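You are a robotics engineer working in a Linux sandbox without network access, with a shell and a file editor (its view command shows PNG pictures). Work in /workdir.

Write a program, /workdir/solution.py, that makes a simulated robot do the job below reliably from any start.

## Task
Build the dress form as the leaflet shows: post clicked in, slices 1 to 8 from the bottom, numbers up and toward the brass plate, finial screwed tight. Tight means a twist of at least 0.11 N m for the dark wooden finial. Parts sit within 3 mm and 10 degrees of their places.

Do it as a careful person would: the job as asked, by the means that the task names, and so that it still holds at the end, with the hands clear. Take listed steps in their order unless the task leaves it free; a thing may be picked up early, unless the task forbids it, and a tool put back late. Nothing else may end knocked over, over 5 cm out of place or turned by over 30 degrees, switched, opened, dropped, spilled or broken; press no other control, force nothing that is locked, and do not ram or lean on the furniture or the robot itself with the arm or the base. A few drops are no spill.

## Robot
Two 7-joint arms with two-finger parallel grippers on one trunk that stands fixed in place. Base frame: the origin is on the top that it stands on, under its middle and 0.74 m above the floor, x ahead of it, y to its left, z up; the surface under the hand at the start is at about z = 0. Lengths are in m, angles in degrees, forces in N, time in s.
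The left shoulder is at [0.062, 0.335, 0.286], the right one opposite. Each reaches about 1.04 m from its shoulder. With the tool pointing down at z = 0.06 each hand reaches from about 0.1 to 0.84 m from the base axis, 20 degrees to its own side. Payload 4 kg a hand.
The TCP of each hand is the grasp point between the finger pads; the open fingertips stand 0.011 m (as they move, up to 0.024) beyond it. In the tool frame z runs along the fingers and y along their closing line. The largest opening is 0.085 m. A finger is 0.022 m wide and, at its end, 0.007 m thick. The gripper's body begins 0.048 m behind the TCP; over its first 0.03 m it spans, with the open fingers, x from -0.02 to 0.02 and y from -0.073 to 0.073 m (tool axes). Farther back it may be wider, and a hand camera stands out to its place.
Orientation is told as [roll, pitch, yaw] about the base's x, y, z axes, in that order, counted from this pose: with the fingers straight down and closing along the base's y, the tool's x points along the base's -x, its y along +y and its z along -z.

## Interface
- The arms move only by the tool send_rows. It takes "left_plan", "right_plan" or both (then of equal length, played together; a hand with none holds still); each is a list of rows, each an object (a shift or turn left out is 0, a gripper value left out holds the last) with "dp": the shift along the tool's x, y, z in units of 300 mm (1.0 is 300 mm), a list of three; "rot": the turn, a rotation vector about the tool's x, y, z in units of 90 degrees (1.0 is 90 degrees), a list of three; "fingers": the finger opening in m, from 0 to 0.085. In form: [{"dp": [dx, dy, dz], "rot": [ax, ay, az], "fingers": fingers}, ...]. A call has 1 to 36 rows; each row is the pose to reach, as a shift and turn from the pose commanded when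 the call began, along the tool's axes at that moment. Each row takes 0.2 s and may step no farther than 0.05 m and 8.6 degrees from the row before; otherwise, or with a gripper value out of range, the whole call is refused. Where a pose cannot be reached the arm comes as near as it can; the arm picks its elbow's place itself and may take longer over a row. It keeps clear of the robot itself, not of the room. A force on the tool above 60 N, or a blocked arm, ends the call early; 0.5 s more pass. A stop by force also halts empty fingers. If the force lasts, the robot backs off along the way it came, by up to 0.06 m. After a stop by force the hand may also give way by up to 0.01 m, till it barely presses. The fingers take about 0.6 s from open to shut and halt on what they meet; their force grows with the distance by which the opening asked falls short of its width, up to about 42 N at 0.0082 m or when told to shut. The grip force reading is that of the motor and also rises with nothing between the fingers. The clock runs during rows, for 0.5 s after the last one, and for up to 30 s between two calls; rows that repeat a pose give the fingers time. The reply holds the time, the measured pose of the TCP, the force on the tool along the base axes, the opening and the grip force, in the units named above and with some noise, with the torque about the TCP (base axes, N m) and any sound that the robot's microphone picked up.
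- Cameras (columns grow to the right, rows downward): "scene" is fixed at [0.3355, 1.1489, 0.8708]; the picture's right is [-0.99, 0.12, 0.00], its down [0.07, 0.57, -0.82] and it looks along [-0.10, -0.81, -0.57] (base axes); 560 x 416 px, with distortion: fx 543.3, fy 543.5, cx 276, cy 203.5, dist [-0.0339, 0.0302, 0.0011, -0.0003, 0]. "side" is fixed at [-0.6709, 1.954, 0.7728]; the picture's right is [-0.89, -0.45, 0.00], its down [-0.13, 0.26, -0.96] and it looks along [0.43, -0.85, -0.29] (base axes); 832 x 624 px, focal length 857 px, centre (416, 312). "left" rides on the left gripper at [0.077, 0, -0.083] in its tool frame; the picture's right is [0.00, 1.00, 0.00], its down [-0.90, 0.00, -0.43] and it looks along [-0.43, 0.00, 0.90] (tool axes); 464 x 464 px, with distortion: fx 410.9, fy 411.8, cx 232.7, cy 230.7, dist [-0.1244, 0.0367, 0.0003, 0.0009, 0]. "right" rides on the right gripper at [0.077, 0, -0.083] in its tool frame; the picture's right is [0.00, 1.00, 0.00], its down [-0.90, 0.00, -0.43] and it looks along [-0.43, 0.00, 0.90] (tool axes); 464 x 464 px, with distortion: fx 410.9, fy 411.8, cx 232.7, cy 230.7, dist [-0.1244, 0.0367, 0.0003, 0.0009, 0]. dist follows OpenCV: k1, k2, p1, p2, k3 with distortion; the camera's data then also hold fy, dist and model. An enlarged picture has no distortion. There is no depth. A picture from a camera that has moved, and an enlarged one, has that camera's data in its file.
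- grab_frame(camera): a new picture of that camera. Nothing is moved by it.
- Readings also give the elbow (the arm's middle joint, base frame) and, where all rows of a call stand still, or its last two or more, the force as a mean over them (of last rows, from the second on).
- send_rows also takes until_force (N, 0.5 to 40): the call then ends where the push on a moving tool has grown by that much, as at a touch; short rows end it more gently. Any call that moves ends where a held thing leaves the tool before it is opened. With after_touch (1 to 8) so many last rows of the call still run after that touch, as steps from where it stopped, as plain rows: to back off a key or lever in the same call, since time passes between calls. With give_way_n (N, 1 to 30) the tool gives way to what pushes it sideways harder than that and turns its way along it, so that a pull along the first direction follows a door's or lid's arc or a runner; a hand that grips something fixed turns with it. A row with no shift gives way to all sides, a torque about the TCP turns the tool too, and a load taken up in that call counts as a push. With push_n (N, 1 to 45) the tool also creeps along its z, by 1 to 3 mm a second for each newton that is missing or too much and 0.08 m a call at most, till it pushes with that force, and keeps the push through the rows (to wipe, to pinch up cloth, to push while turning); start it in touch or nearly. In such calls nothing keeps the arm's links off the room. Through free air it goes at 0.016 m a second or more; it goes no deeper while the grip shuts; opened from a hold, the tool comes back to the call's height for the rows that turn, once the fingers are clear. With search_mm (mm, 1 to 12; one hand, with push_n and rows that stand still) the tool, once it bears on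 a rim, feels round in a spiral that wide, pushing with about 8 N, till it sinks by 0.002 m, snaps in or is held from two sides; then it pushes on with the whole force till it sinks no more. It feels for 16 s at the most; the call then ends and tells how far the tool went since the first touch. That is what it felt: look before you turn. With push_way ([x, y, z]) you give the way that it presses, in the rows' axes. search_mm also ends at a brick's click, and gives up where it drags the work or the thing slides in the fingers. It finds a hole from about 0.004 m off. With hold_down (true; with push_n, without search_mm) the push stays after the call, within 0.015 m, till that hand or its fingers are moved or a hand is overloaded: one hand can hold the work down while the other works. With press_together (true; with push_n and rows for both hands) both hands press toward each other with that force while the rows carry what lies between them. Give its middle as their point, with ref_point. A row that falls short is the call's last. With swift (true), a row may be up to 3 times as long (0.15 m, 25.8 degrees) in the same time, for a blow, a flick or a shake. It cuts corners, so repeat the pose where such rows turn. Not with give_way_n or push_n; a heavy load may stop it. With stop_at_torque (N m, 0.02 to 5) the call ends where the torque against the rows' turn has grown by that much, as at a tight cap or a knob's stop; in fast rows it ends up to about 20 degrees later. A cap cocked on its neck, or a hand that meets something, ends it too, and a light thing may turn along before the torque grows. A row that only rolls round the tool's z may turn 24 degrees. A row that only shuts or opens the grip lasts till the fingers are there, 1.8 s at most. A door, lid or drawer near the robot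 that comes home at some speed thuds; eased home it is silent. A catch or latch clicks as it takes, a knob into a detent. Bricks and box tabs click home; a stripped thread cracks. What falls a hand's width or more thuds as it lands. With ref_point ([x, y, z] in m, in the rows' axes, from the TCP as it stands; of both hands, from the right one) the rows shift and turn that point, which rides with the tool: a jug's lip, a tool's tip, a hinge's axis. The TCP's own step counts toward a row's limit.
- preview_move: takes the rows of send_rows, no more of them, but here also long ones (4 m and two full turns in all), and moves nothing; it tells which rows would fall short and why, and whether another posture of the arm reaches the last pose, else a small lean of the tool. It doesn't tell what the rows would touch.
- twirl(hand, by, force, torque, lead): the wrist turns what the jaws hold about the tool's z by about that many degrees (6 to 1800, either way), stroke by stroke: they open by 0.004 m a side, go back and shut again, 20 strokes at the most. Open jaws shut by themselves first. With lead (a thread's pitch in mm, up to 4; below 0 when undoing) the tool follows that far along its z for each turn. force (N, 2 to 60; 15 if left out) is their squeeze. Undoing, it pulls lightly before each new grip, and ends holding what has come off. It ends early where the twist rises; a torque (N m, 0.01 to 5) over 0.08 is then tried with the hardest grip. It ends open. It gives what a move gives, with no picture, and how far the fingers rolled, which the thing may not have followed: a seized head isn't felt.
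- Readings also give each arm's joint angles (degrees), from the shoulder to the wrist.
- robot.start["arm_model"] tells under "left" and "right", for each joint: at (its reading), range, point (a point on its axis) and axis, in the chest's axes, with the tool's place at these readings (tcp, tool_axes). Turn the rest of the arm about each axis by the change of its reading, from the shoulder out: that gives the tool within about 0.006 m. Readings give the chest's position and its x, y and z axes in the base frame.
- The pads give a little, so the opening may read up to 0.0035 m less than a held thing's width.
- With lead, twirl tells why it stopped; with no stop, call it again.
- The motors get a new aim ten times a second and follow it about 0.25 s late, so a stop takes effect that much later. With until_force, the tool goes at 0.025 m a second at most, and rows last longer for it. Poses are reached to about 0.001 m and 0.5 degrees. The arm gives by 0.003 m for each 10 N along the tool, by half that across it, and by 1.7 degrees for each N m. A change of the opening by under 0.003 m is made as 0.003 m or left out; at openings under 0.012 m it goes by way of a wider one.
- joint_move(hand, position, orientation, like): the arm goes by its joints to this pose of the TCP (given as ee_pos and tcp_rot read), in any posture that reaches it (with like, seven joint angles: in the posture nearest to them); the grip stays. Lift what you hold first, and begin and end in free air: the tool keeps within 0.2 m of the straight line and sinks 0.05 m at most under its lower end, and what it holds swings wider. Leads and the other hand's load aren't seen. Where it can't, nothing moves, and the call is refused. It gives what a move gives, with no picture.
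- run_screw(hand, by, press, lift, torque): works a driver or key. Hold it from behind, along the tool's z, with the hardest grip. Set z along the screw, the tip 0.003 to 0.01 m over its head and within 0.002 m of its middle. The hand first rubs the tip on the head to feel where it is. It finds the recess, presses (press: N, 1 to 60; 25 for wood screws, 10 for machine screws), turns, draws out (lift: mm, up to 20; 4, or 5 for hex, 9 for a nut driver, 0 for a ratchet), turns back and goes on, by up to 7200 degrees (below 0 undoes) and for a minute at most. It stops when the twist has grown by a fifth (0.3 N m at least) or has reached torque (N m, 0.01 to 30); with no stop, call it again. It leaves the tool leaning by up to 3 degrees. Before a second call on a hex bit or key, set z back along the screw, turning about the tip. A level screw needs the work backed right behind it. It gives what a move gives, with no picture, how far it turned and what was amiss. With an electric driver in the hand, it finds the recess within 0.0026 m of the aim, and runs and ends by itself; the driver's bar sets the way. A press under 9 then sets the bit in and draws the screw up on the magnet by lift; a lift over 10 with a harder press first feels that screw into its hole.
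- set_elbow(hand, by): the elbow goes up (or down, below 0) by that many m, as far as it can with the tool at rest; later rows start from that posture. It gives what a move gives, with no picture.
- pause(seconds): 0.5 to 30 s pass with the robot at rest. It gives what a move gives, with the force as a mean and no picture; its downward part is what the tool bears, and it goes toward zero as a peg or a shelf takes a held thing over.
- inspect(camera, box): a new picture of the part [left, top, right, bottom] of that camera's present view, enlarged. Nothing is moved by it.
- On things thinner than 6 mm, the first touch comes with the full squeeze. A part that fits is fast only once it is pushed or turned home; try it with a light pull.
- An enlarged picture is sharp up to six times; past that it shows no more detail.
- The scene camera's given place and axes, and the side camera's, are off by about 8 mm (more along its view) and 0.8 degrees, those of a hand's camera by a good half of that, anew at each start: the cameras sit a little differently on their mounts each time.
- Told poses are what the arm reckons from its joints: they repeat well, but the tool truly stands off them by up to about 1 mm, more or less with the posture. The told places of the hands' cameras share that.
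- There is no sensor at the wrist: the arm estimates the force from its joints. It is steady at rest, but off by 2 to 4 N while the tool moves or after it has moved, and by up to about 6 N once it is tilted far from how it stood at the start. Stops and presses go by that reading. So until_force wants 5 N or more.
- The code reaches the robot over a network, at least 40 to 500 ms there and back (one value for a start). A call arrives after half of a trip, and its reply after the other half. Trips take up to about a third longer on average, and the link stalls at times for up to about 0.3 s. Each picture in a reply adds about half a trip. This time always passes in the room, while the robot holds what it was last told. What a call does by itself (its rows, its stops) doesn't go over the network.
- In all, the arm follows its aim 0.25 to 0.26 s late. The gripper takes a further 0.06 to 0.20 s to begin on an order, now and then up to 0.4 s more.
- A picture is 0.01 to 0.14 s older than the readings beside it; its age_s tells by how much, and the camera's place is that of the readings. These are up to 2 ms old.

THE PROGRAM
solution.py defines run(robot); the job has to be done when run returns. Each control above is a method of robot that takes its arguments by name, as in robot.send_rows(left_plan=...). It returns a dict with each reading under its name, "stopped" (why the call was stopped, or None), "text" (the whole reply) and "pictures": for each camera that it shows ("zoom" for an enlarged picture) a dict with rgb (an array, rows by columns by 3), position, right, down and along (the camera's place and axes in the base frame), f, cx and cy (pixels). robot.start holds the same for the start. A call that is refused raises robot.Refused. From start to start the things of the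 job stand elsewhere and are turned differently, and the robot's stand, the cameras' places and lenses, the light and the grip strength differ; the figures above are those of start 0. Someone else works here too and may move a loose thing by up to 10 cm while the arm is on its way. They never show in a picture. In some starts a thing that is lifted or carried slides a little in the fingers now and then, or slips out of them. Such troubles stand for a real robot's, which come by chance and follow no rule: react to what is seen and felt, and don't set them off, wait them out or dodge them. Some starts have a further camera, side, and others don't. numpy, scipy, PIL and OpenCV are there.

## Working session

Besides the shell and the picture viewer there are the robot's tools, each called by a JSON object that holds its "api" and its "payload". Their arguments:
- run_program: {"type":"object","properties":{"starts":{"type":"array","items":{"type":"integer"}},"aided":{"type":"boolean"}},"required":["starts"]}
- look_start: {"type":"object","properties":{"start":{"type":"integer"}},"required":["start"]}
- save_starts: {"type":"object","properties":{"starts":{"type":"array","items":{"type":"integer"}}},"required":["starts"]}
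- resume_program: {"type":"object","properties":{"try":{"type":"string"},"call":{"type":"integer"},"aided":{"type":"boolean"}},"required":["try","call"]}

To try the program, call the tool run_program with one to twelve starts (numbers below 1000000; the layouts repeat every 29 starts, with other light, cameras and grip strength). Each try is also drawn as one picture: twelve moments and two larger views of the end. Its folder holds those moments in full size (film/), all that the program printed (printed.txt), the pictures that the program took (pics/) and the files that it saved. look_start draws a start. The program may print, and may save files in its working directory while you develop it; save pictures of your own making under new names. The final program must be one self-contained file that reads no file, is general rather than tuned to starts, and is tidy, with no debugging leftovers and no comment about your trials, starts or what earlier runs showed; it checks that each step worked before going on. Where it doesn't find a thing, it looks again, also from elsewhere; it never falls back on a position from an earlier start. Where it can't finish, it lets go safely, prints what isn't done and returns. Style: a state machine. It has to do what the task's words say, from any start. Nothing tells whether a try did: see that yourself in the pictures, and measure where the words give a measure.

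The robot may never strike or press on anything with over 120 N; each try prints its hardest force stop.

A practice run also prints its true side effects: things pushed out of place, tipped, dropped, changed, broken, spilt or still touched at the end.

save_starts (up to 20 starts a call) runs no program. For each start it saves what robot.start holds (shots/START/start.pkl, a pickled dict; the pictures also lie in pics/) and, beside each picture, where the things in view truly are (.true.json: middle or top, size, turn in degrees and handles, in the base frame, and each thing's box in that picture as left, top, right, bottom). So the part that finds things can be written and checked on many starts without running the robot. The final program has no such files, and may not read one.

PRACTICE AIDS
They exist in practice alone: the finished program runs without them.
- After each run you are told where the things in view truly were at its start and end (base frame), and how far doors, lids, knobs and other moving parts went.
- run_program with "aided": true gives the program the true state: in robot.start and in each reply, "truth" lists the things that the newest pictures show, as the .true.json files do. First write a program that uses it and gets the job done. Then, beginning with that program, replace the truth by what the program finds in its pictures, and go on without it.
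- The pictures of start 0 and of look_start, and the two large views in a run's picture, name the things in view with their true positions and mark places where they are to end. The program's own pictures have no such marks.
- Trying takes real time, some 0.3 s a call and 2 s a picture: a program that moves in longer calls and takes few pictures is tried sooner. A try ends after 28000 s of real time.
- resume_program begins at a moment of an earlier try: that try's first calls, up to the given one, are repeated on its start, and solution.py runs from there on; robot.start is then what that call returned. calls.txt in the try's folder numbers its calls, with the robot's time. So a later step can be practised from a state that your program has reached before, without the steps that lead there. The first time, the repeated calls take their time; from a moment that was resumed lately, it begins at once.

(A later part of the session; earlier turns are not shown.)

```bash
cd /workdir && ls && wc -l src/*.py && cat mk.sh && cat src/e_shapes.py
```

```text
__pycache__
base0.py
exp1.py
exp2.py
lab.py
lg.sh
mk.sh
mock.py
my
pics
replay.py
runs
sheet.py
shots
sm.py
solution.py
src
start0
t1.py
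t10.py
t11.py
t12.py
t13.py
t14.py
t15.py
t16.py
t17.py
t18.py
t2.py
t3.py
t4.py
t5.py
t6.py
t7.py
t8.py
t9.py
t_kin.py
tt.py
v1.py
vf.py
vg.py
world.py
x_twirl.py
   148 src/a_geometry.py
   132 src/b_kinematics.py
   206 src/c_arm.py
   106 src/d_camera.py
    66 src/dev.py
   131 src/e_shapes.py
   130 src/f_fitting.py
   252 src/g_finding.py
   135 src/h_table.py
   129 src/i_looking.py
   250 src/j_planning.py
   345 src/k_job.py
  2030 total
#!/bin/bash
cd /workdir; cat src/[a-z]_*.py src/dev.py $1 > solution.py; python3 -m py_compile solution.py && date


# --------------------------------------------------------------------------------------------------------------
# The shapes of the parts. A part's frame has its origin in the middle of its underside, z up along the post and
# x along the slot; the brass plate and the numbers lie toward -y. The rings of a shape are given in millimetres.
# --------------------------------------------------------------------------------------------------------------

AROUND = np.radians(np.arange(0, 360, 9))
CIRCLE = np.column_stack([np.cos(AROUND), np.sin(AROUND)])
SQUARE = CIRCLE / np.abs(CIRCLE).max(axis=1, keepdims=True)


def oval(z, length, width=None, forward=0.0, outline=CIRCLE):
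    points = outline * (length / 2, (length if width is None else width) / 2) - (0, forward)
    return np.column_stack([points, np.full(len(points), z)]) * MM


def oblong(z, length, width, forward=0.0):
    return oval(z, length, width, forward, SQUARE)


def block_about(rings):
    points = np.vstack(rings)
    low, high = points.min(axis=0), points.max(axis=0)
    middle, half = (low + high) / 2, (high - low) / 2
    cornered = (np.abs(points - middle) > 0.95 * half).all(axis=1).any()
    return Solid(pose(place=middle), half, 0.0 if cornered else half[:2].min())


class Shape:
    """Surfaces, each drawn through a list of rings that runs up its outside, and the edges that they may show."""

    def __init__(self, *surfaces):
        self.rings = np.array(surfaces[0])
        quads, edges = [], []
        for rings in map(np.array, surfaces):
            rings = np.concatenate([rings, rings[:1]])
            ahead = np.roll(rings, -1, axis=1)
            corners = np.stack([rings[:-1], ahead[:-1], ahead[1:], rings[1:]], axis=2)
            normals = unit(np.cross(corners[:, :, 2] - corners[:, :, 0], corners[:, :, 3] - corners[:, :, 1]))
            quads.append(np.concatenate([corners, normals[:, :, None]], axis=2).reshape(-1, 5, 3))
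            edges += [np.stack([rings[:-1], ahead[:-1], normals, np.roll(normals, 1, axis=0)], axis=2),
                      np.stack([rings[:-1], rings[1:], normals, np.roll(normals, 1, axis=1)], axis=2)]
        quads = np.concatenate(quads)
        self.quads, self.normals = quads[:, :4], quads[:, 4]
        start, end, left, right = np.concatenate([e.reshape(-1, 4, 3) for e in edges]).transpose(1, 0, 2)
        length, bend = np.linalg.norm(end - start, axis=1), (left * right).sum(axis=1)
        real = (bend < 0.9999) & (length > 0) & left.any(axis=1) & right.any(axis=1)
        counts = np.ceil(length / (4 * MM)).astype(int) * real
        index = np.repeat(np.arange(len(counts)), counts)
        share = np.concatenate([(np.arange(count) + 0.5) / count for count in counts])[:, None]
        self.points, self.tangents = start[index] + share * (end - start)[index], unit(end - start)[index]
        self.sides, self.sharp = np.stack([left[index], right[index]]), bend[index] < 0.8
        self.spans = length[index] / counts[index]
        low, high = self.rings.min(axis=(0, 1)), self.rings.max(axis=(0, 1))
        self.middle, self.half, self.height = (low + high) / 2, (high - low) / 2, high[2]
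        self.taper = max(np.ptp(self.rings[1, :, 1]) - np.ptp(self.rings[2, :, 1]), 0.0)
        self.blocks = [block_about(pair) for pair in zip(self.rings, self.rings[1:]) if pair[1][0, 2] > pair[0][0, 2]]

    def edges(self, eye):
        """The indices of the edge points that face an eye given in the part's frame, and which are on an outline."""
        facing = (self.sides * (eye - self.points)).sum(axis=2) > 0
        outline = facing[0] != facing[1]
        index = np.flatnonzero(outline | (facing[0] & self.sharp))
        return index, outline[index]

    def hides(self, eye, points):
        """Which of the points the shape hides from the eye, all in the part's frame."""
        front = ((eye - self.quads[:, 0]) * self.normals).sum(axis=1) > 1e-6
        corners, normals, sights = self.quads[front] - eye, self.normals[front], points - eye
        walls = np.cross(corners, np.roll(corners, -1, axis=1))
        within = (sights @ walls.reshape(-1, 3).T).reshape(len(points), len(corners), 4).max(axis=2) <= 0
        behind = sights @ normals.T < (corners[:, 0] * normals).sum(axis=1) - 0.15 * MM
        return (within & behind).any(axis=1)


def tube(height, outer, bore):
    return Shape([oval(0, bore), oval(0, outer), oval(height, outer), oval(height, bore)])


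SLOT, BAR = (15.2, 9.0), (13.6, 7.7)
BODY_CUTS = [(80, 52, -1), (90.2, 58, -1), (80.2, 52.8, -1), (62, 43, 0), (66.3, 46.4, 1.6), (78.3, 56.2, 4),
             (82.3, 54.4, 3.1), (92.2, 44.3, 0), (44, 35, 0)]
SHAPES = {
    'foot': Shape([oval(0, 0), oval(0, 116), oval(7.3, 116), oval(7.3, 104.6), oval(12, 99.5), oval(12, 50.8),
                   oval(28, 38.5), oblong(28, 14.8, 8.8), oblong(8, 14.8, 8.8), oval(8, 0)],
                  [oblong(13, 0, 0, 37.2), oblong(13.1, 34, 13.8, 37.2), oblong(13.1, 0, 0, 37.2)]),
    'post': Shape([oval(0, 0), oblong(0, *BAR), oblong(20, *BAR), oval(20, 29.8), oval(23.8, 29.8), oblong(23.8, *BAR),
                   oblong(215.6, *BAR), oval(222, 5.8), oval(239, 5.8), oval(239, 0)]),
    'sleeve': tube(36.2, 30.1, 17.6),
    **{f'slice {number}': Shape([oblong(0, *SLOT), oval(0, *below), oval(18, *above), oblong(18, *SLOT)])
       for number, (below, above) in enumerate(zip(BODY_CUTS, BODY_CUTS[1:]), 1)},
    'neck': tube(18.1, 28.2, 17.6),
    'disc': tube(8, 32.1, 7.2),
    'finial': Shape([oval(0, 6.6), oval(0, 18), oval(12, 18), oval(16.4, 28), oval(28.4, 27.4), oval(34.2, 8),
                     oval(34.2, 0), oval(14, 0), oval(14, 6.6)]),
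    'holder': Shape([oval(0, 0), oblong(0, 50, 45), oblong(23, 50, 45), oblong(23, 15.5, 9.5), oblong(3, 15.5, 9.5),
                     oval(3, 0)]),
}
COLLAR = Shape([oval(20, 20), oval(20, 29.8), oval(23.8, 29.8), oval(23.8, 20)])
POST_END = Shape([oval(0, 0), oblong(0, *BAR), oblong(20, *BAR), oval(20, 29.8), oval(23.8, 29.8), oblong(23.8, *BAR)])
POST_TIP = Shape([oblong(215.6, *BAR), oval(222, 5.8), oval(239, 5.8), oval(239, 0)])
COLOURS = {name: {'sleeve': 'dark', 'finial': 'dark', 'disc': 'brass'}.get(name, 'pale')
           for name in SHAPES if name not in ('foot', 'post')}
ROUND = ('sleeve', 'neck', 'disc', 'finial')
REVERSIBLE = ('sleeve', 'neck', 'disc')
PLATE = np.array([0, -37.2, 13.1]) * MM
TENON_IN_HOLDER = 4 * MM

# The leaflet's order, with the height of each part's underside over that of the foot. The finial's seat is the start
# of the thread, from which it is screwed down on the disc.
SEATS = {'post': 8 * MM, 'sleeve': 32 * MM, **{f'slice {n + 1}': (68 + 17.9 * n) * MM for n in range(8)},
         'neck': 211 * MM, 'disc': 229 * MM, 'finial': 243 * MM}
THREAD_LENGTH, THREAD_PITCH = 6 * MM, 1 * MM
POST_TOP = SEATS['post'] + SHAPES['post'].height

DIGITS = np.array([[[cell == '#' for cell in digit] for digit in line.split()] for line in """
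    ....##..  ..####..  ..####..  ...####.  .######.  ..####..  .######.  ..####..
    ..####..  .######.  .######.  ..#####.  .######.  .######.  .######.  .######.
    ..####..  .######.  .######.  ..#####.  .###....  .###.##.  ....###.  .##..##.
    ...###..  .##..##.  .##..##.  ..#####.  .##.....  .##..##.  ....###.  .##..##.
    ...###..  .##..##.  ....###.  ..#####.  .######.  .##.....  ....##..  .######.
    ...###..  ....###.  ...####.  .##.###.  .######.  .#####..  ...###..  ..####..
    ...###..  ....##..  ...####.  .##.###.  .##..##.  .######.  ...###..  .######.
    ...###..  ...###..  ....###.  .##.###.  .....##.  .##..##.  ...##...  .##..##.
    ...###..  ..###...  .##..##.  .##.###.  .##..##.  .##..##.  ..###...  .##..##.
    ...###..  ..##....  .##..##.  #######.  .##..##.  .##..##.  ..###...  .##..##.
    ...###..  .####...  .######.  .######.  .######.  .######.  ..##....  .######.
    ...###..  .######.  .######.  ....###.  .######.  .######.  ..##....  .######.
    ...###..  .######.  ..####..  ....###.  ..####..  ..####..  ..##....  ..####..
""".strip().splitlines()], float).transpose(1, 0, 2)
```

```bash
cd /workdir && cat src/k_job.py
```

```text
# --------------------------------------------------------------------------------------------------------------
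# The job, as a state machine: each state does one step, checks it, and returns the next state
# --------------------------------------------------------------------------------------------------------------

TOUCH = 7.0
SQUEEZE = 0.009
PUSHES = (18, 25, 32, 39, 45, 45)
TWIST = 0.2
FINIAL_HOLD = 0.0324
MOST_TROUBLES = 9
PROBES = [(0, 0), (0.7, 0), (-0.7, 0), (0, 0.7), (0, -0.7), (1.4, 0), (-1.4, 0), (0.9, 0.8), (-0.9, -0.8), (0.9, -0.8),
          (-0.9, 0.8)]


def without_spin(old, body):
    """The body's pose, turned about its own axis so as to be as like the old pose as it can be."""
    return pose(swing_onto(old[:3, 2], body.pose[:3, 2]) @ old[:3, :3], body.pose[:3, 3])


class Job:
    def __init__(self, robot):
        self.crew = Crew(robot)
        self.table, self.planner = self.crew.table, Planner(self.crew)
        self.name, self.plan, self.arm = 'post', None, self.crew.right
        self.on_part = self.width = self.seated = None
        self.troubles = self.searches = 0
        self.last_seen = np.array([0.37, 0.1])
        self.tight = False

    def run(self, state):
        while state:
            snapshot(self, state)  # DEV
            try:
                state = state()
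            except Trouble as trouble:
                print(f'{self.name}: {trouble}')
                log('TROUBLE', self.name, trouble)  # DEV
                self.troubles += 1
                state = self.recover if self.troubles < MOST_TROUBLES else self.give_up

    @property
    def shape(self):
        return SHAPES[self.name]

    @property
    def held(self):
        return Body(self.shape, self.arm.tool @ inverse(self.on_part))

    @property
    def holding(self):
        return self.on_part is not None and self.arm.opening > self.width - 4 * MM - self.shape.taper / 2

    def close_up(self, body):
        return self.arm.camera.shoot(body.middle, np.linalg.norm(body.shape.half[[0, 2]]) + 0.012)

    def hold(self, on_part):
        """Note how the hand holds the part; None when it is empty."""
        self.on_part, self.arm.load = on_part, np.zeros((0, 4))
        if on_part is not None:
            points = apply(inverse(on_part), self.shape.points[::len(self.shape.points) // 60])
            self.arm.load = np.column_stack([points, np.full(len(points), 2 * MM)])

    def look_in_hand(self, covers=()):
        """Measure how the part lies in the fingers."""
        if not self.holding:
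            raise Trouble('it slipped out of the fingers')
        tool, shape = self.arm.tool, POST_END if self.name == 'post' else self.shape
        before, pads = Body(shape, self.held.pose), tool @ pose(place=(0, 0, 0.012))
        play = (0.002, 0.0005, 0.002, 0.5, 4, 0.5) if self.name == 'post' else (0.004, 0.001, 0.004, 4, 8, 4)
        picture, fits = self.close_up(before), []
        for slide in np.array([0, 4, -4, 8, -8]) * MM:
            body = Body(shape, shifted(before.pose, -slide * before.pose[:3, 2]))
            fits.append(fit(body, [picture], play, NARROWING[1:], covers, about=pads))
            if body.match > 0.75:
                break
        body = max(fits, key=lambda body: body.match)
        log('in hand', round(body.match, 2), (body.middle - before.middle) @ tool[:3, :3] * 1000, rotation_vector((inverse(before.pose) @ body.pose)[:3, :3]))  # DEV
        seen_as('hand', picture, body)  # DEV
        if body.match < 0.4:
            raise Trouble('it is not seen in the fingers')
        self.hold(inverse(without_spin(before.pose, body) if self.name in ROUND else body.pose) @ tool)

    def sink(self, goal, step, force=TOUCH):
        """Go gently straight to the goal, or to a touch before it. Returns how far above it the hand is."""
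        self.arm.glide(goal, step=step, until_force=force)
        return self.arm.tool[2, 3] - goal[2, 3]

    def let_go(self):
        self.arm.grip(max(self.width + RELEASE + MM, 0.02))
        self.hold(None)

    def seen_at(self, frame):
        """The part as the hand's camera sees it close to that pose on the form, or None."""
        expected = Body(self.shape, frame)
        picture, covers = self.close_up(expected), [body for body in self.table.form if body.shape is not self.shape]
        body = fit(Body(self.shape, frame), [picture], (0.005, 0.005, 0.005, 2, 2, 10), covers=covers)
        seen_as('seated', picture, body)  # DEV
        log('SEATED', self.name, round(body.match, 2), (body.middle - expected.middle) * 1000, rotation_vector((inverse(frame) @ body.pose)[:3, :3]))  # DEV
        return body if body.match > 0.4 and np.linalg.norm(body.middle - expected.middle) < 4 * MM else None

    # The states

    def look_around(self):
        """Calibrate each camera, and survey the table on its side."""
        crew, table = self.crew, self.table
        for self.arm in (crew.right, crew.left):
            if not self.arm.calibrated:
                crew.calibrate(self.arm)
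                log('cal', self.arm.name, self.arm.camera.correction[:3, 3], rotation_vector(self.arm.camera.correction[:3, :3]), table.foot.pose[:3, 3])  # DEV
            if not table.leaflet:
                crew.find_leaflet(self.arm)
            if self.arm.name in table.unseen:
                crew.survey(self.arm, np.array([0.37, table.middle + 0.24 * self.arm.side]), 70 * self.arm.side)
                del table.unseen[self.arm.name]
        table.unseen.clear()
        return self.choose

    def choose(self):
        """Plan the next carry of the part whose turn it is."""
        waiting = [name for name in SEATS if name not in self.table.built]
        if not waiting:
            return self.finish if self.tight else self.screw_on
        self.name = waiting[0]
        if self.name not in self.table.loose:
            return self.search
        self.last_seen = self.table.loose[self.name].middle[:2]
        self.plan = self.planner.plan(self.name, self.table.loose[self.name])
        if not self.plan:
            del self.table.loose[self.name]
            raise Trouble('there is no way to take it')
        self.arm = self.plan.arm
        log('PLAN', self.name, self.arm.name, 'lean', round(np.degrees(np.arctan2(self.plan.grasp.on_part[2, 0], -self.plan.grasp.on_part[2, 2]))), 'cost', round(self.plan.cost), 'rest', None if self.plan.rest is None else self.plan.rest[:3, 3], self.plan.grasp.on_part[:3, 3] * 1000, self.plan.grasp.opening)  # DEV
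        return self.approach

    def search(self):
        """Look for the part: where it last was, and then all over the table, from changing sides."""
        table = self.table
        places = [(0.37, 0.24), (0.37, -0.24), (0.3, 0), (0.4, 0.45), (0.4, -0.45), (0.18, 0.15), (0.18, -0.15)]
        places = [np.array([x, table.middle + y]) for x, y in places]
        places = [self.last_seen] + sorted(places, key=lambda place: np.linalg.norm(place - self.last_seen))
        for place in places:
            self.searches += 1
            self.arm = self.crew.left if place[1] > table.middle else self.crew.right
            with suppress(NoWay):
                self.crew.survey(self.arm, place, 70 * self.arm.side + 137 * self.searches)
            if self.name in table.loose:
                return self.choose
        table.loose.clear()
        raise Trouble('it was not found')

    def approach(self):
        """Go over the part, and see that it still lies where it did."""
        table, arm, grasp = self.table, self.arm, self.plan.grasp
        known = table.loose[self.name]
        self.planner.tried.append((self.name, grasp.tool))
        arm.grip(grasp.opening)
        self.crew.travel(arm, [[backed(grasp.tool, HOVER), grasp.tool]])
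        picture, covers = self.close_up(known), table.bodies(self.name)
        tilting = 0.02 if self.name == 'post' else 5
        body = Body(self.shape, known.pose)
        for rising, reaches in ((0.0005, NARROWING), (0.0001, NARROWING[3:])):
            table.settle(fit(body, [picture], (0.01, 0.01, rising, tilting, tilting, 10), reaches, covers))
        seen_as('look', picture, body)  # DEV
        change = (body.pose if self.name.startswith('slice') else without_spin(known.pose, body)) @ inverse(known.pose)
        log('look', round(body.match, 2), (body.middle - known.middle) * 1000, rotation_vector(change[:3, :3]), 'tilt', round(body.tilt))  # DEV
        if body.match < 0.5 or np.linalg.norm(body.middle - known.middle) > 6 * MM:
            del table.loose[self.name]
            raise Trouble('it does not lie where it did')
        table.loose[self.name], grasp.tool = body, change @ grasp.tool
        return self.take

    def take(self):
        """Close the fingers on the part and lift it."""
        arm, grasp, taper = self.arm, self.plan.grasp, self.shape.taper
        del self.table.loose[self.name]
        arm.glide(backed(grasp.tool, 0.04))
        reached = self.sink(grasp.tool, 0.005) < 2.5 * MM
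        if reached:
            arm.grip(grasp.width - taper / 2 - SQUEEZE if self.name != 'post' else 0)
        if not (reached and -4 * MM - 0.6 * taper < arm.opening - grasp.width < 3 * MM):
            arm.grip(grasp.opening)
            arm.glide(backed(grasp.tool, HOVER))
            raise Trouble('the fingers did not get hold of it')
        self.width = arm.opening
        self.hold(grasp.on_part)
        arm.glide(shifted(grasp.tool, 0.01 * Z), shifted(grasp.tool, HOVER * Z), step=0.012)
        self.look_in_hand()
        return self.carry if self.plan.rest is None else self.put_down

    def put_down(self):
        """Put the part down on its rest, or else back where it lay, to take it anew."""
        table, arm, grasp = self.table, self.arm, self.plan.grasp
        tool = grasp.tool if self.plan.rest is None else self.plan.rest @ grasp.on_part
        self.crew.travel(arm, [self.planner.rest_path(tool)])
        self.last_seen = tool[:2, 3]
        with suppress(Trouble):
            self.look_in_hand()
        points = apply(tool @ inverse(self.on_part), self.shape.points)
        tool = shifted(tool, (table.floor(points, -3 * MM) - points[:, 2]).max(initial=0) * Z)
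        arm.glide(shifted(tool, 0.012 * Z))
        self.sink(shifted(tool, -0.5 * MM * Z), 0.002)
        body = table.settled(self.name, self.held)
        self.let_go()
        arm.glide(backed(arm.aim, HOVER))
        picture = self.close_up(body)
        fit(body, [picture], (0.02, 0.02, 0.001, 0.5, 0.5, 20), covers=table.bodies())
        log('put down', round(body.match, 2), body.middle, body.tilt)  # DEV
        seen_as('rest', picture, body)  # DEV
        if body.match > 0.6:
            table.loose[self.name] = table.settle(body)
        return self.choose

    def carry(self):
        """Bring the part to the form, and see exactly where the post's tip, or the foot's slot, is."""
        table, arm, name = self.table, self.arm, self.name
        goals = seat_poses(name, table.seat(name))
        costs = self.planner.goal_costs(name, [Grasp(arm.tool, self.on_part, self.width, 0, 0)], goals, 1.5 * MM)[0]
        if not np.isfinite(costs.min()):
            raise Trouble('it lies too askew in the fingers')
        goals = goals[costs <= costs.min() + 30]
        seated = goals[self.crew.travel(arm, [self.planner.seat_path(name, goal, self.on_part) for goal in goals])]
        self.look_in_hand(table.form)
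        known = table.form[:2][-1]
        point, radius = (known.middle, 0.07) if name == 'post' else (apply(known.pose, (0, 0, 0.228)), 0.028)
        picture = arm.camera.shoot(point, radius)
        seen = fit(Body(known.shape, known.pose), [picture], (0.005, 0.005, 2e-4, 0.05, 0.05, 1), NARROWING[1:],
                   [self.held, *table.form[2:]])
        seen_as('top', picture, seen)  # DEV
        log('top', round(seen.match, 2), (seen.middle - known.middle) * 1000)  # DEV
        if seen.match < 0.45:
            raise Trouble('the form is not seen where it stood')
        self.seated = shifted(seated, (seen.middle - known.middle) * (1, 1, 0))
        return self.click_in if name == 'post' else self.thread

    def over(self, top, height, offset=(0, 0, 0)):
        """The tool pose that holds the part as on its seat, but with its underside that far over the top."""
        return shifted(self.seated @ self.on_part, (top + height - SEATS[self.name]) * Z + offset)

    def feel_in(self, top, depth):
        """Lower the part by the depth past the top; where it bears on the rim, lift it and try again close by."""
        aside = unit((self.seated @ self.on_part)[:3, 1] * (1, 1, 0))
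        self.arm.glide(self.over(top, OVER_TIP))
        for ahead, side in PROBES:
            offset = MM * (ahead * np.cross(aside, Z) + side * aside)
            self.look_in_hand(self.table.form)
            self.arm.glide(self.over(top, 0.006, offset), self.over(top, 0.0025, offset), step=0.008)
            if self.sink(self.over(top, -depth, offset), 0.0015) < 2 * MM:
                self.seated = shifted(self.seated, offset)
                return
            log('blocked at', self.held.pose[:3, 3], offset)  # DEV
            self.arm.glide(self.over(top, 0.008, offset), step=0.01)
        raise Trouble('it does not go in')

    def click_in(self):
        """Bring the tenon into the foot's slot, and push, harder and harder, till it is heard to click."""
        arm, sounds = self.arm, self.arm.link.sounds
        sounds.clear()
        self.feel_in(SHAPES['foot'].height, 0.012)
        for force in PUSHES:
            arm.glide(arm.aim, rest=8, push_n=force, push_way=(-arm.aim[2, :3]).tolist())
            if re.search('snap|click', ' '.join(sounds)):
                log('snap at', force, self.held.pose[:3, 3])  # DEV
                return self.leave
        raise Trouble('it did not click in')

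    def thread(self):
        """Lower the part over the post's tip and down to its seat."""
        seat = SEATS[self.name]
        self.feel_in(POST_TOP, min(0.03, POST_TOP - seat))
        for _ in range(3):
            if self.sink(self.over(seat, -MM), 0.005) < 3.5 * MM:
                return self.leave
            log('jammed at', self.held.pose[:3, 3])  # DEV
            self.look_in_hand(self.table.form)
            self.arm.glide(self.over(self.held.pose[2, 3], 2 * MM), step=0.003)
        raise Trouble('it does not go down the post')

    def leave(self):
        """Let go, draw back, and see that the part sits on its seat."""
        self.let_go()
        self.arm.glide(withdrawn(self.arm.aim), step=0.015)
        self.last_seen = self.seated[:2, 3]
        if not self.seen_at(self.seated):
            raise Trouble('it is not seen on its seat')
        self.table.built.append(self.name)
        self.troubles = 0
        return self.choose

    def screw_on(self):
        """Take the finial from straight above, screw it down, and try twice that it takes the twist."""
        arm, seat = self.arm, self.table.seat('finial')
        tools = [seat @ pose(hand_axes(azimuth, 0), FINIAL_HOLD * Z) for azimuth in range(0, 360, 30)]
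        arm.grip(0.045)
        tool = tools[self.crew.travel(arm, [[withdrawn(tool), tool] for tool in tools])]
        finial = self.seen_at(seat) or self.seen_at(shifted(seat, -THREAD_LENGTH * Z))
        if not finial:
            self.table.built.remove('finial')
            raise Trouble('it is not seen on the post')
        tool = shifted(tool, finial.middle - Body(self.shape, seat).middle)
        if self.sink(tool, 0.005) > 2.5 * MM:
            raise Trouble('the fingers do not get round it')
        taut = any(arm.twirl(by, TWIST) for by in (1800, 600, 300, 300)) and arm.twirl(90, 1.1 * TWIST)
        arm.grip(0.045)
        arm.glide(withdrawn(tool), step=0.015)
        if not (self.seen_at(shifted(finial.pose, (SEATS['finial'] - THREAD_LENGTH - finial.pose[2, 3]) * Z)) and taut):
            raise Trouble('it is not screwed down tight')
        self.tight = True
        return self.finish

    def recover(self):
        """Get clear of the form, and put back what the hand holds."""
        table, arm = self.table, self.arm
        if self.on_part is not None and not self.holding:
            self.last_seen = arm.tool[:2, 3]
            self.let_go()
        if self.on_part is None:
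            return self.look_around if table.unseen else self.choose
        part = self.held.pose
        if np.linalg.norm((part - table.foot.pose)[:2, 3]) < 0.02:
            top = SHAPES['foot'].height if self.name == 'post' else POST_TOP
            self.sink(shifted(arm.aim, max(top + OVER_TIP - part[2, 3], 0) * Z), 0.005, 15)
        self.plan.rest = None
        return self.put_down

    def finish(self):
        self.crew.clear_away()
        print('The dress form is built.')

    def give_up(self):
        """Let go safely, and tell what is not done."""
        for step in (self.recover, self.put_down, self.let_go):
            with suppress(Trouble):
                if self.on_part is not None:
                    step()
        self.crew.clear_away()
        undone = [name for name in SEATS if name not in self.table.built] + ['tightening the finial']
        print('Not done:', ', '.join(undone))


def run(robot):
    robot = Spy(robot)  # DEV
    job = Job(robot)
    job.run(job.look_around)
```

```bash
cd /workdir && cat src/a_geometry.py src/c_arm.py src/d_camera.py
```

```text
import itertools
import re
from contextlib import suppress
from dataclasses import dataclass, field
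from functools import cached_property

import cv2
import numpy as np
from scipy import ndimage
from scipy.sparse.csgraph import dijkstra
from scipy.spatial.transform import Rotation

# --------------------------------------------------------------------------------------------------------------
# Geometry. Lengths are in metres, angles in degrees, poses are 4 x 4 matrices in the base frame.
# --------------------------------------------------------------------------------------------------------------

MM = 0.001
FAR = 0.15
X, Y, Z = np.eye(3)
TOOL_DOWN = np.diag([-1.0, 1.0, -1.0])


class Trouble(Exception):
    """A step did not work out."""


class NoWay(Trouble):
    """The arm has no clear way to where it should go; it has not moved."""


class Refusal(Trouble):
    """The robot refused a call; it has not moved."""


def unit(v):
    return v / np.maximum(np.linalg.norm(v, axis=-1, keepdims=True), 1e-12)


def turn(axis, degrees):
    """Rotation matrices about an axis, for one angle or an array of them."""
    angle = np.radians(degrees)[..., None, None]
    cross = np.cross(np.eye(3), axis)
    return np.eye(3) + np.sin(angle) * cross + (1 - np.cos(angle)) * (cross @ cross)


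def pose(axes=np.eye(3), place=(0, 0, 0)):
    result = np.eye(4)
    result[:3, :3], result[:3, 3] = axes, place
    return result


def shifted(frame, by):
    return pose(place=by) @ frame


def inverse(frame):
    return pose(frame[:3, :3].T, -frame[:3, :3].T @ frame[:3, 3])


def apply(frame, points):
    return np.asarray(points, float) @ frame[:3, :3].T + frame[:3, 3]


def rotation_vector(axes):
    return Rotation.from_matrix(axes).as_rotvec(degrees=True)


def from_rotation_vector(vector):
    return Rotation.from_rotvec(vector, degrees=True).as_matrix()


def angle_between(a, b):
    return float(np.degrees(np.arccos(np.clip(unit(a) @ unit(b), -1, 1))))


def swing_onto(old, new):
    """The least turn that brings one direction onto another."""
    return turn(unit(np.cross(old, new)), angle_between(old, new))


def heading(vector):
    return float(np.degrees(np.arctan2(vector[1], vector[0])))


def direction(degrees):
    return turn(Z, degrees) @ X


def meeting_point(eyes, rays, near):
    """The point nearest to all the rays; where they leave it open, the one near the given point."""
    across = [np.eye(3) - np.outer(ray, ray) for ray in rays] + [0.02 * np.eye(3)]
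    return np.linalg.solve(sum(across), sum(a @ eye for a, eye in zip(across, [*eyes, near])))


def axes_along(z, x_hint=X):
    """Axes with the given z, and x as near to the hint as it can be."""
    z = unit(np.asarray(z, float))
    if abs(z @ unit(x_hint)) > 0.999:
        x_hint = np.roll(x_hint, 1)
    y = unit(np.cross(z, x_hint))
    return np.column_stack([np.cross(y, z), y, z])


def hand_axes(azimuth, lean):
    """Tool axes with the wrist leaning toward the azimuth; a positive lean brings the camera over the fingers."""
    return turn(Z, azimuth) @ turn(Y, lean) @ TOOL_DOWN


def between(start, end, share):
    """The pose at that share of the straight way between two poses."""
    swing = rotation_vector(start[:3, :3].T @ end[:3, :3])
    place = start[:3, 3] + share * (end[:3, 3] - start[:3, 3])
    return pose(start[:3, :3] @ from_rotation_vector(share * swing), place)


@dataclass
class Solid:
    """A box about the origin of its frame; rounding its upright edges makes it a cylinder or an oval."""
    frame: np.ndarray
    half: tuple
    rounding: float = 0.0


def distances(points, solids):
    """The distance of each point from the nearest of the solids, negative inside; at most FAR."""
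    flat = points.reshape(-1, 3)
    nearest = np.full(len(flat), FAR)
    for solid in solids:
        out = np.abs(flat @ solid.frame[:3, :3] - solid.frame[:3, 3] @ solid.frame[:3, :3]) - solid.half
        close = np.flatnonzero((out[:, 0] < nearest) & (out[:, 1] < nearest) & (out[:, 2] < nearest))
        a, b, up = out[close, 0] + solid.rounding, out[close, 1] + solid.rounding, out[close, 2]
        side = np.hypot(np.maximum(a, 0), np.maximum(b, 0)) + np.minimum(np.maximum(a, b), 0) - solid.rounding
        gap = np.hypot(np.maximum(side, 0), np.maximum(up, 0)) + np.minimum(np.maximum(side, up), 0)
        nearest[close] = np.minimum(nearest[close], gap)
    return nearest.reshape(points.shape[:-1])


def rod(start, end, radius):
    start, end = np.asarray(start, float), np.asarray(end, float)
    length = np.linalg.norm(end - start)
    return Solid(pose(axes_along(end - start), (start + end) / 2), (radius, radius, length / 2), radius)


def barrier(point, normal):
    """Everything behind a plane."""
    normal = np.asarray(normal, float)
    return Solid(pose(axes_along(normal), np.asarray(point) - 2 * normal), (4, 4, 2))


# --------------------------------------------------------------------------------------------------------------
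# Moving an arm and taking its pictures
# --------------------------------------------------------------------------------------------------------------

ROUTE_MARGINS = (0.03, 0.016)


class Link:
    """The robot's controls, the newest readings, and the sounds heard so far."""

    def __init__(self, robot):
        self.robot, self.readings, self.sounds = robot, robot.start, []

    def call(self, control, **arguments):
        try:
            reply = getattr(self.robot, control)(**arguments)
        except self.robot.Refused as refusal:
            raise Refusal(f'{control} was refused: {refusal}') from None
        if 'left_ee_pos' in reply:
            self.readings = reply
        self.sounds += re.findall('heard: (.*)', reply.get('text', ''))
        return reply


class Arm:
    def __init__(self, link, name):
        start = link.readings
        self.link, self.name, self.side = link, name, 1 if name == 'left' else -1
        self.kinematics = Kinematics(start['arm_model'][name],
                                     pose(np.array(start['chest axes']).T, start['chest position']))
        self.camera = Camera(self)
        self.aim = self.tool
        self.load, self.random = np.zeros((0, 4)), np.random.default_rng(0)
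        self.parked, self.parked_solids, self.calibrated = False, [], False

    def reading(self, what):
        return np.array(self.link.readings[f'{self.name}_{what}'])

    @property
    def tool(self):
        swing = Rotation.from_euler('xyz', self.reading('tcp_rot'), degrees=True).as_matrix()
        return pose(swing @ TOOL_DOWN, self.reading('ee_pos'))

    @property
    def joints(self):
        return self.reading('joint angles')

    @property
    def opening(self):
        return float(self.reading('width'))

    @property
    def balls(self):
        return np.vstack([hand_balls(self.opening), self.load])

    def glide(self, *goals, step=0.03, opening=None, rest=0, **options):
        """Go through the poses along straight lines. Returns the reply."""
        frames, last = [], self.aim
        for goal in goals:
            swing = np.linalg.norm(rotation_vector(last[:3, :3].T @ goal[:3, :3]))
            count = int(np.ceil(max(np.linalg.norm(goal[:3, 3] - last[:3, 3]) / step, swing / 8, 1)))
            frames += [between(last, goal, (i + 1) / count) for i in range(count)]
            last = goal
        frames += [last] * rest
        self.parked = False
        for first in range(0, len(frames), 36):
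            chunk, rows = frames[first:first + 36], []
            for frame in chunk:
                change = inverse(self.aim) @ frame
                rows.append({'dp': (change[:3, 3] / 0.3).tolist(), 'rot': (rotation_vector(change[:3, :3]) / 90).tolist()})
                if opening is not None:
                    rows[-1]['fingers'] = float(np.clip(opening, 0, WIDEST))
            reply = self.link.call('send_rows', **{f'{self.name}_plan': rows}, **options)
            fell_short = 'out of reach' in reply['text']
            self.aim = self.tool if reply['stopped'] or fell_short or 'push_n' in options else chunk[-1]
            if fell_short:
                raise Trouble(f'the {self.name} hand fell short of its goal')
            if reply['stopped']:
                break
        return reply

    def grip(self, opening):
        return self.glide(self.aim, opening=opening)

    def twirl(self, by, twist):
        """Screw on what is between the fingers, by so many degrees at the most. Tells whether it took the twist."""
        reply = self.link.call('twirl', hand=self.name, by=by, force=20, torque=twist, lead=THREAD_PITCH / MM)
        self.aim = self.tool
        return 'twist' in str(reply['stopped'])

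    def gaps(self, joints, solids, balls):
        tool, links = self.kinematics.gaps(joints, solids)
        return np.minimum(links, ball_gaps(tool, balls, solids + MAST + [self.kinematics.column]))

    def rate_postures(self, paths, solids):
        """For each straight-line path [path, frame]: the cost of each posture that can follow it, and its joints."""
        joints = self.kinematics.postures(paths.reshape(-1, 4, 4)).reshape(*paths.shape[:2], -1, 7)
        jumps = np.abs(np.diff(joints, axis=1)).max(axis=(1, 3), initial=0)
        usable = np.isfinite(joints).all(axis=(1, 3)) & (jumps < 70)
        cost = np.full(usable.shape, np.inf)
        chosen = joints.transpose(0, 2, 1, 3)[usable]
        if len(chosen):
            gap = self.kinematics.gaps(chosen.reshape(-1, 7), solids)[1].reshape(chosen.shape[:2]).min(axis=1)
            slack = self.kinematics.slack(chosen).min(axis=1)
            straight = np.abs(chosen[..., [3, 5]]).min(axis=(1, 2))
            swivel = np.repeat(SWIVELS, 4)[np.nonzero(usable)[1]]
            rating = (0.5 * np.abs(swivel) + 4 * np.maximum(22 - slack, 0) + 1500 * np.maximum(0.06 - gap, 0)
                      + 3 * np.maximum(30 - straight, 0) + np.maximum(np.abs(chosen[:, 0, [0, 2, 4]]) - 90, 0).sum(axis=1))
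            cost[usable] = np.where(gap > LINK_MARGIN, rating, np.inf)
        return cost, joints[:, 0]

    def effort(self, joints, start=None):
        change = np.abs(np.nan_to_num(joints) - (self.joints if start is None else start))
        return 0.35 * change.max(axis=-1) + 0.05 * change.sum(axis=-1)

    def travel(self, paths, solids):
        """Go round the solids to the beginning of whichever of the paths suits the arm best. Returns its index."""
        paths = np.array(paths)
        cost, joints = self.rate_postures(paths, solids)
        cost += self.effort(joints)
        cost[ball_gaps(paths[:, 0], self.balls, solids) < 0.004] = np.inf
        for margin, flat in itertools.product(ROUTE_MARGINS, np.argsort(cost, axis=None)[:5]):
            index, way = np.unravel_index(flat, cost.shape)
            route = self.route(joints[index, way], solids, margin) if np.isfinite(cost[index, way]) else None
            if route is not None:
                self.follow(route, paths[index, 0])
                return int(index)
        raise NoWay(f'no clear way for the {self.name} arm')

    def route(self, goal, solids, margin):
        """The shortest chain of postures to the goal whose legs are clear, from a random roadmap."""
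        start, balls, limits = self.joints, self.balls, self.kinematics.limits
        ends = np.array([start, goal])
        end_gaps = self.gaps(ends, solids, balls)

        def roomy(steps):
            needed = end_gaps - 0.004 + 0.001 * np.abs(steps[:, None] - ends).max(axis=2)
            return (self.gaps(steps, solids, balls) >= np.minimum(needed.min(axis=1), margin)).all()

        def clear(a, b):
            steps = np.linspace(a, b, int(np.abs(b - a).max() / 2) + 2)
            return roomy(steps[::6]) and roomy(steps)

        def scattered(about, spread):
            postures = about + spread * self.random.normal(size=(len(spread), 7))
            return np.clip(postures, limits[:, 0] + JOINT_MARGIN, limits[:, 1] - JOINT_MARGIN)

        def way_out(posture):
            for _ in range(7):
                steps = scattered(posture, np.full((60, 1), 2.5))
                posture = steps[self.gaps(steps, solids, balls).argmax()]
                yield posture

        if clear(start, goal):
            return [start, goal]
        shares, spread = self.random.uniform(-0.1, 1.1, (500, 1)), self.random.uniform(6, 35, (500, 1))
        nodes = scattered(start + shares * (goal - start), spread)
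        nodes = nodes[self.gaps(nodes, solids, balls) > margin + 0.02][:120]
        nodes = np.vstack([start, goal, *way_out(start), *way_out(goal), nodes])
        length = 8 + np.linalg.norm(nodes[:, None] - nodes, axis=2) ** 1.15
        known = set()
        for _ in range(250):
            cost, before = dijkstra(length, indices=0, return_predecessors=True)
            if not np.isfinite(cost[1]):
                break
            chain = [1]
            while chain[0] != 0:
                chain.insert(0, before[chain[0]])
            for leg in zip(chain, chain[1:]):
                if leg not in known and not clear(*nodes[list(leg)]):
                    length[leg] = length[leg[::-1]] = np.inf
                    break
                known.add(leg)
            else:
                return list(nodes[chain])
        return None

    def follow(self, route, goal):
        """Go along the route in hops that stay close to straight lines; a short one that is refused goes by rows."""
        legs = list(zip(route, route[1:]))
        while legs:
            a, b = legs.pop(0)
            frames = self.kinematics.forward(np.linspace(a, b, 9))[0]
            track, end = frames[:, :3, 3], frames[-1] if legs else goal
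            bulge = np.linalg.norm(track - np.linspace(track[0], track[-1], 9), axis=1).max()
            straight = bulge < 0.1 and track[:, 2].min() > track[[0, -1], 2].min() - 0.025
            if straight and self.hop(end, b):
                continue
            if np.abs(b - a).max() > 16:
                legs[:0] = [(a, (a + b) / 2), ((a + b) / 2, b)]
            elif self.glide(frames[4], end)['stopped']:
                raise Trouble(f'the {self.name} arm was stopped on its way')

    def hop(self, goal, joints):
        """Go to the pose by the joints. Tells whether the robot took the move."""
        angles = Rotation.from_matrix(goal[:3, :3] @ TOOL_DOWN).as_euler('xyz', degrees=True)
        try:
            reply = self.link.call('joint_move', hand=self.name, position=goal[:3, 3].tolist(),
                                   orientation=angles.tolist(), like=joints.tolist())
        except Refusal:
            return False
        self.aim, self.parked = self.tool if reply['stopped'] else goal, False
        if reply['stopped']:
            raise Trouble(f'the {self.name} arm was stopped on its way')
        return True


# --------------------------------------------------------------------------------------------------------------
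# Cameras and pictures
# --------------------------------------------------------------------------------------------------------------

def told_frame(data):
    axes = np.column_stack([data['right'], data['down'], data['along']])
    return pose(Rotation.from_matrix(axes).as_matrix(), data['position'])


class Camera:
    """A hand's camera. Its correction is the calibrated pose on the mount, in the frame that the robot tells."""

    def __init__(self, arm):
        self.arm, self.lens = arm, arm.link.readings['pictures'][arm.name]
        self.told_mount = inverse(arm.tool) @ told_frame(self.lens)
        self.correction = np.eye(4)
        self.white = np.ones(3)

    @property
    def mount(self):
        return self.told_mount @ self.correction

    def viewpoint(self, point, distance, axes):
        """The tool pose with these axes from which the camera has the point in the middle of its picture."""
        return pose(axes, point - axes @ apply(self.mount, (0, 0, distance)))

    def shoot(self, point=None, radius=None):
        """A picture without distortion: of the whole view, or enlarged about a point."""
        size = self.lens['rgb'].shape[0]
        box = np.array([0, 0, size, size])
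        if point is not None:
            local = apply(inverse(self.arm.tool @ self.mount), point)
            slope = local[:2] / max(local[2], 0.01)
            middle = self.lens['f'] * slope * (1 + self.lens['dist'][0] * min(slope @ slope, 0.6))
            half = np.clip(self.lens['f'] * radius / max(local[2], 0.01), 36, size / 2)
            middle = np.clip(middle + (self.lens['cx'], self.lens['cy']), half, size - half)
            box = np.concatenate([middle - half, middle + half])
        reply = self.arm.link.call('inspect', camera=self.arm.name, box=[int(round(edge)) for edge in box])
        return Picture(reply['pictures']['zoom'], self, self.arm.opening)

    def balance(self, picture):
        """Take the colour of the table, which fills most of a picture from high up, for white."""
        levels = np.log(picture.rgb[picture.open_view > 0] + 2)
        self.white = np.exp(np.median(levels - levels[:, 1:2], axis=0) + np.median(levels[:, 1]))


class Picture:
    def __init__(self, data, camera, opening):
        self.camera, self.told = camera, told_frame(data)
        self.tool = self.told @ inverse(camera.told_mount)
        self.focal, self.centre = data['f'], np.array([data['cx'], data['cy']])
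        self.rgb = cv2.GaussianBlur(np.asarray(data['rgb'], np.float32), (0, 0), 0.9)
        self.jitter = np.eye(4)
        self.open_view = np.zeros(self.rgb.shape[:2], np.uint8)
        self.open_view[3:-3, 3:-3] = 1
        balls = hand_balls(opening)
        centres, depths = self.project(apply(self.tool, balls[:, :3]))
        for centre, depth, radius in zip(centres, depths, balls[:, 3]):
            if depth > 2 * radius:
                cv2.circle(self.open_view, np.int32(centre), int(self.focal * (radius + 2 * MM) / depth), 0, -1)

    @property
    def frame(self):
        return self.told @ self.camera.correction @ self.jitter

    def project(self, points):
        """Pixels and depths of points."""
        local = apply(inverse(self.frame), points)
        return self.centre + self.focal * local[..., :2] / np.maximum(local[..., 2:], 0.005), local[..., 2]

    def rays(self, pixels):
        slope = (np.asarray(pixels, float) - self.centre) / self.focal
        return unit(np.concatenate([slope, np.ones_like(slope[..., :1])], axis=-1) @ self.frame[:3, :3].T)

    def on_level(self, pixels, height):
        """Where the rays through the pixels come down to that height."""
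        rays, eye = self.rays(pixels), self.frame[:3, 3]
        return eye + rays * ((eye[2] - height) / np.maximum(-rays[..., 2], 0.05))[..., None]

    def level(self, height):
        """For each pixel, the point that it shows at that height."""
        return self.on_level(np.stack(np.meshgrid(*map(np.arange, self.open_view.shape[::-1])), axis=2), height)

    def shows(self, points):
        return sample(self.open_view, self.project(points)[0]) > 0

    @cached_property
    def colours(self):
        """Masks by colour: wood or brass, each of these alone, the boards' green and the foot's black."""
        red, green, blue = np.moveaxis(np.log((self.rgb + 2) / self.camera.white), 2, 0)
        rosy, yellow = red - green, green - blue
        warm = (rosy > 0.085) | ((yellow > 0.18) & (rosy > -0.06))
        brass, dark = warm & (yellow > 0.25 + 1.5 * np.maximum(rosy, 0.1)), warm & (yellow < rosy - 0.04)
        masks = {'warm': warm, 'brass': brass, 'dark': dark, 'pale': warm & ~brass & ~dark, 'green': rosy < -0.13,
                 'black': (green < -0.6) & ~warm & (rosy > -0.13)}
        return {name: mask & (self.open_view > 0) for name, mask in masks.items()}


def sample(image, pixels):
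    """An image's values at pixels given in an array of any shape."""
    flat = np.clip(pixels, -9999, 9999).astype(np.float32).reshape(-1, 2)
    rows = np.resize(flat, (len(flat) // 512 + 1, 512, 2))
    values = cv2.remap(image, rows, None, cv2.INTER_LINEAR)
    return values.reshape(-1, *image.shape[2:])[:len(flat)].reshape(pixels.shape[:-1] + image.shape[2:])
```

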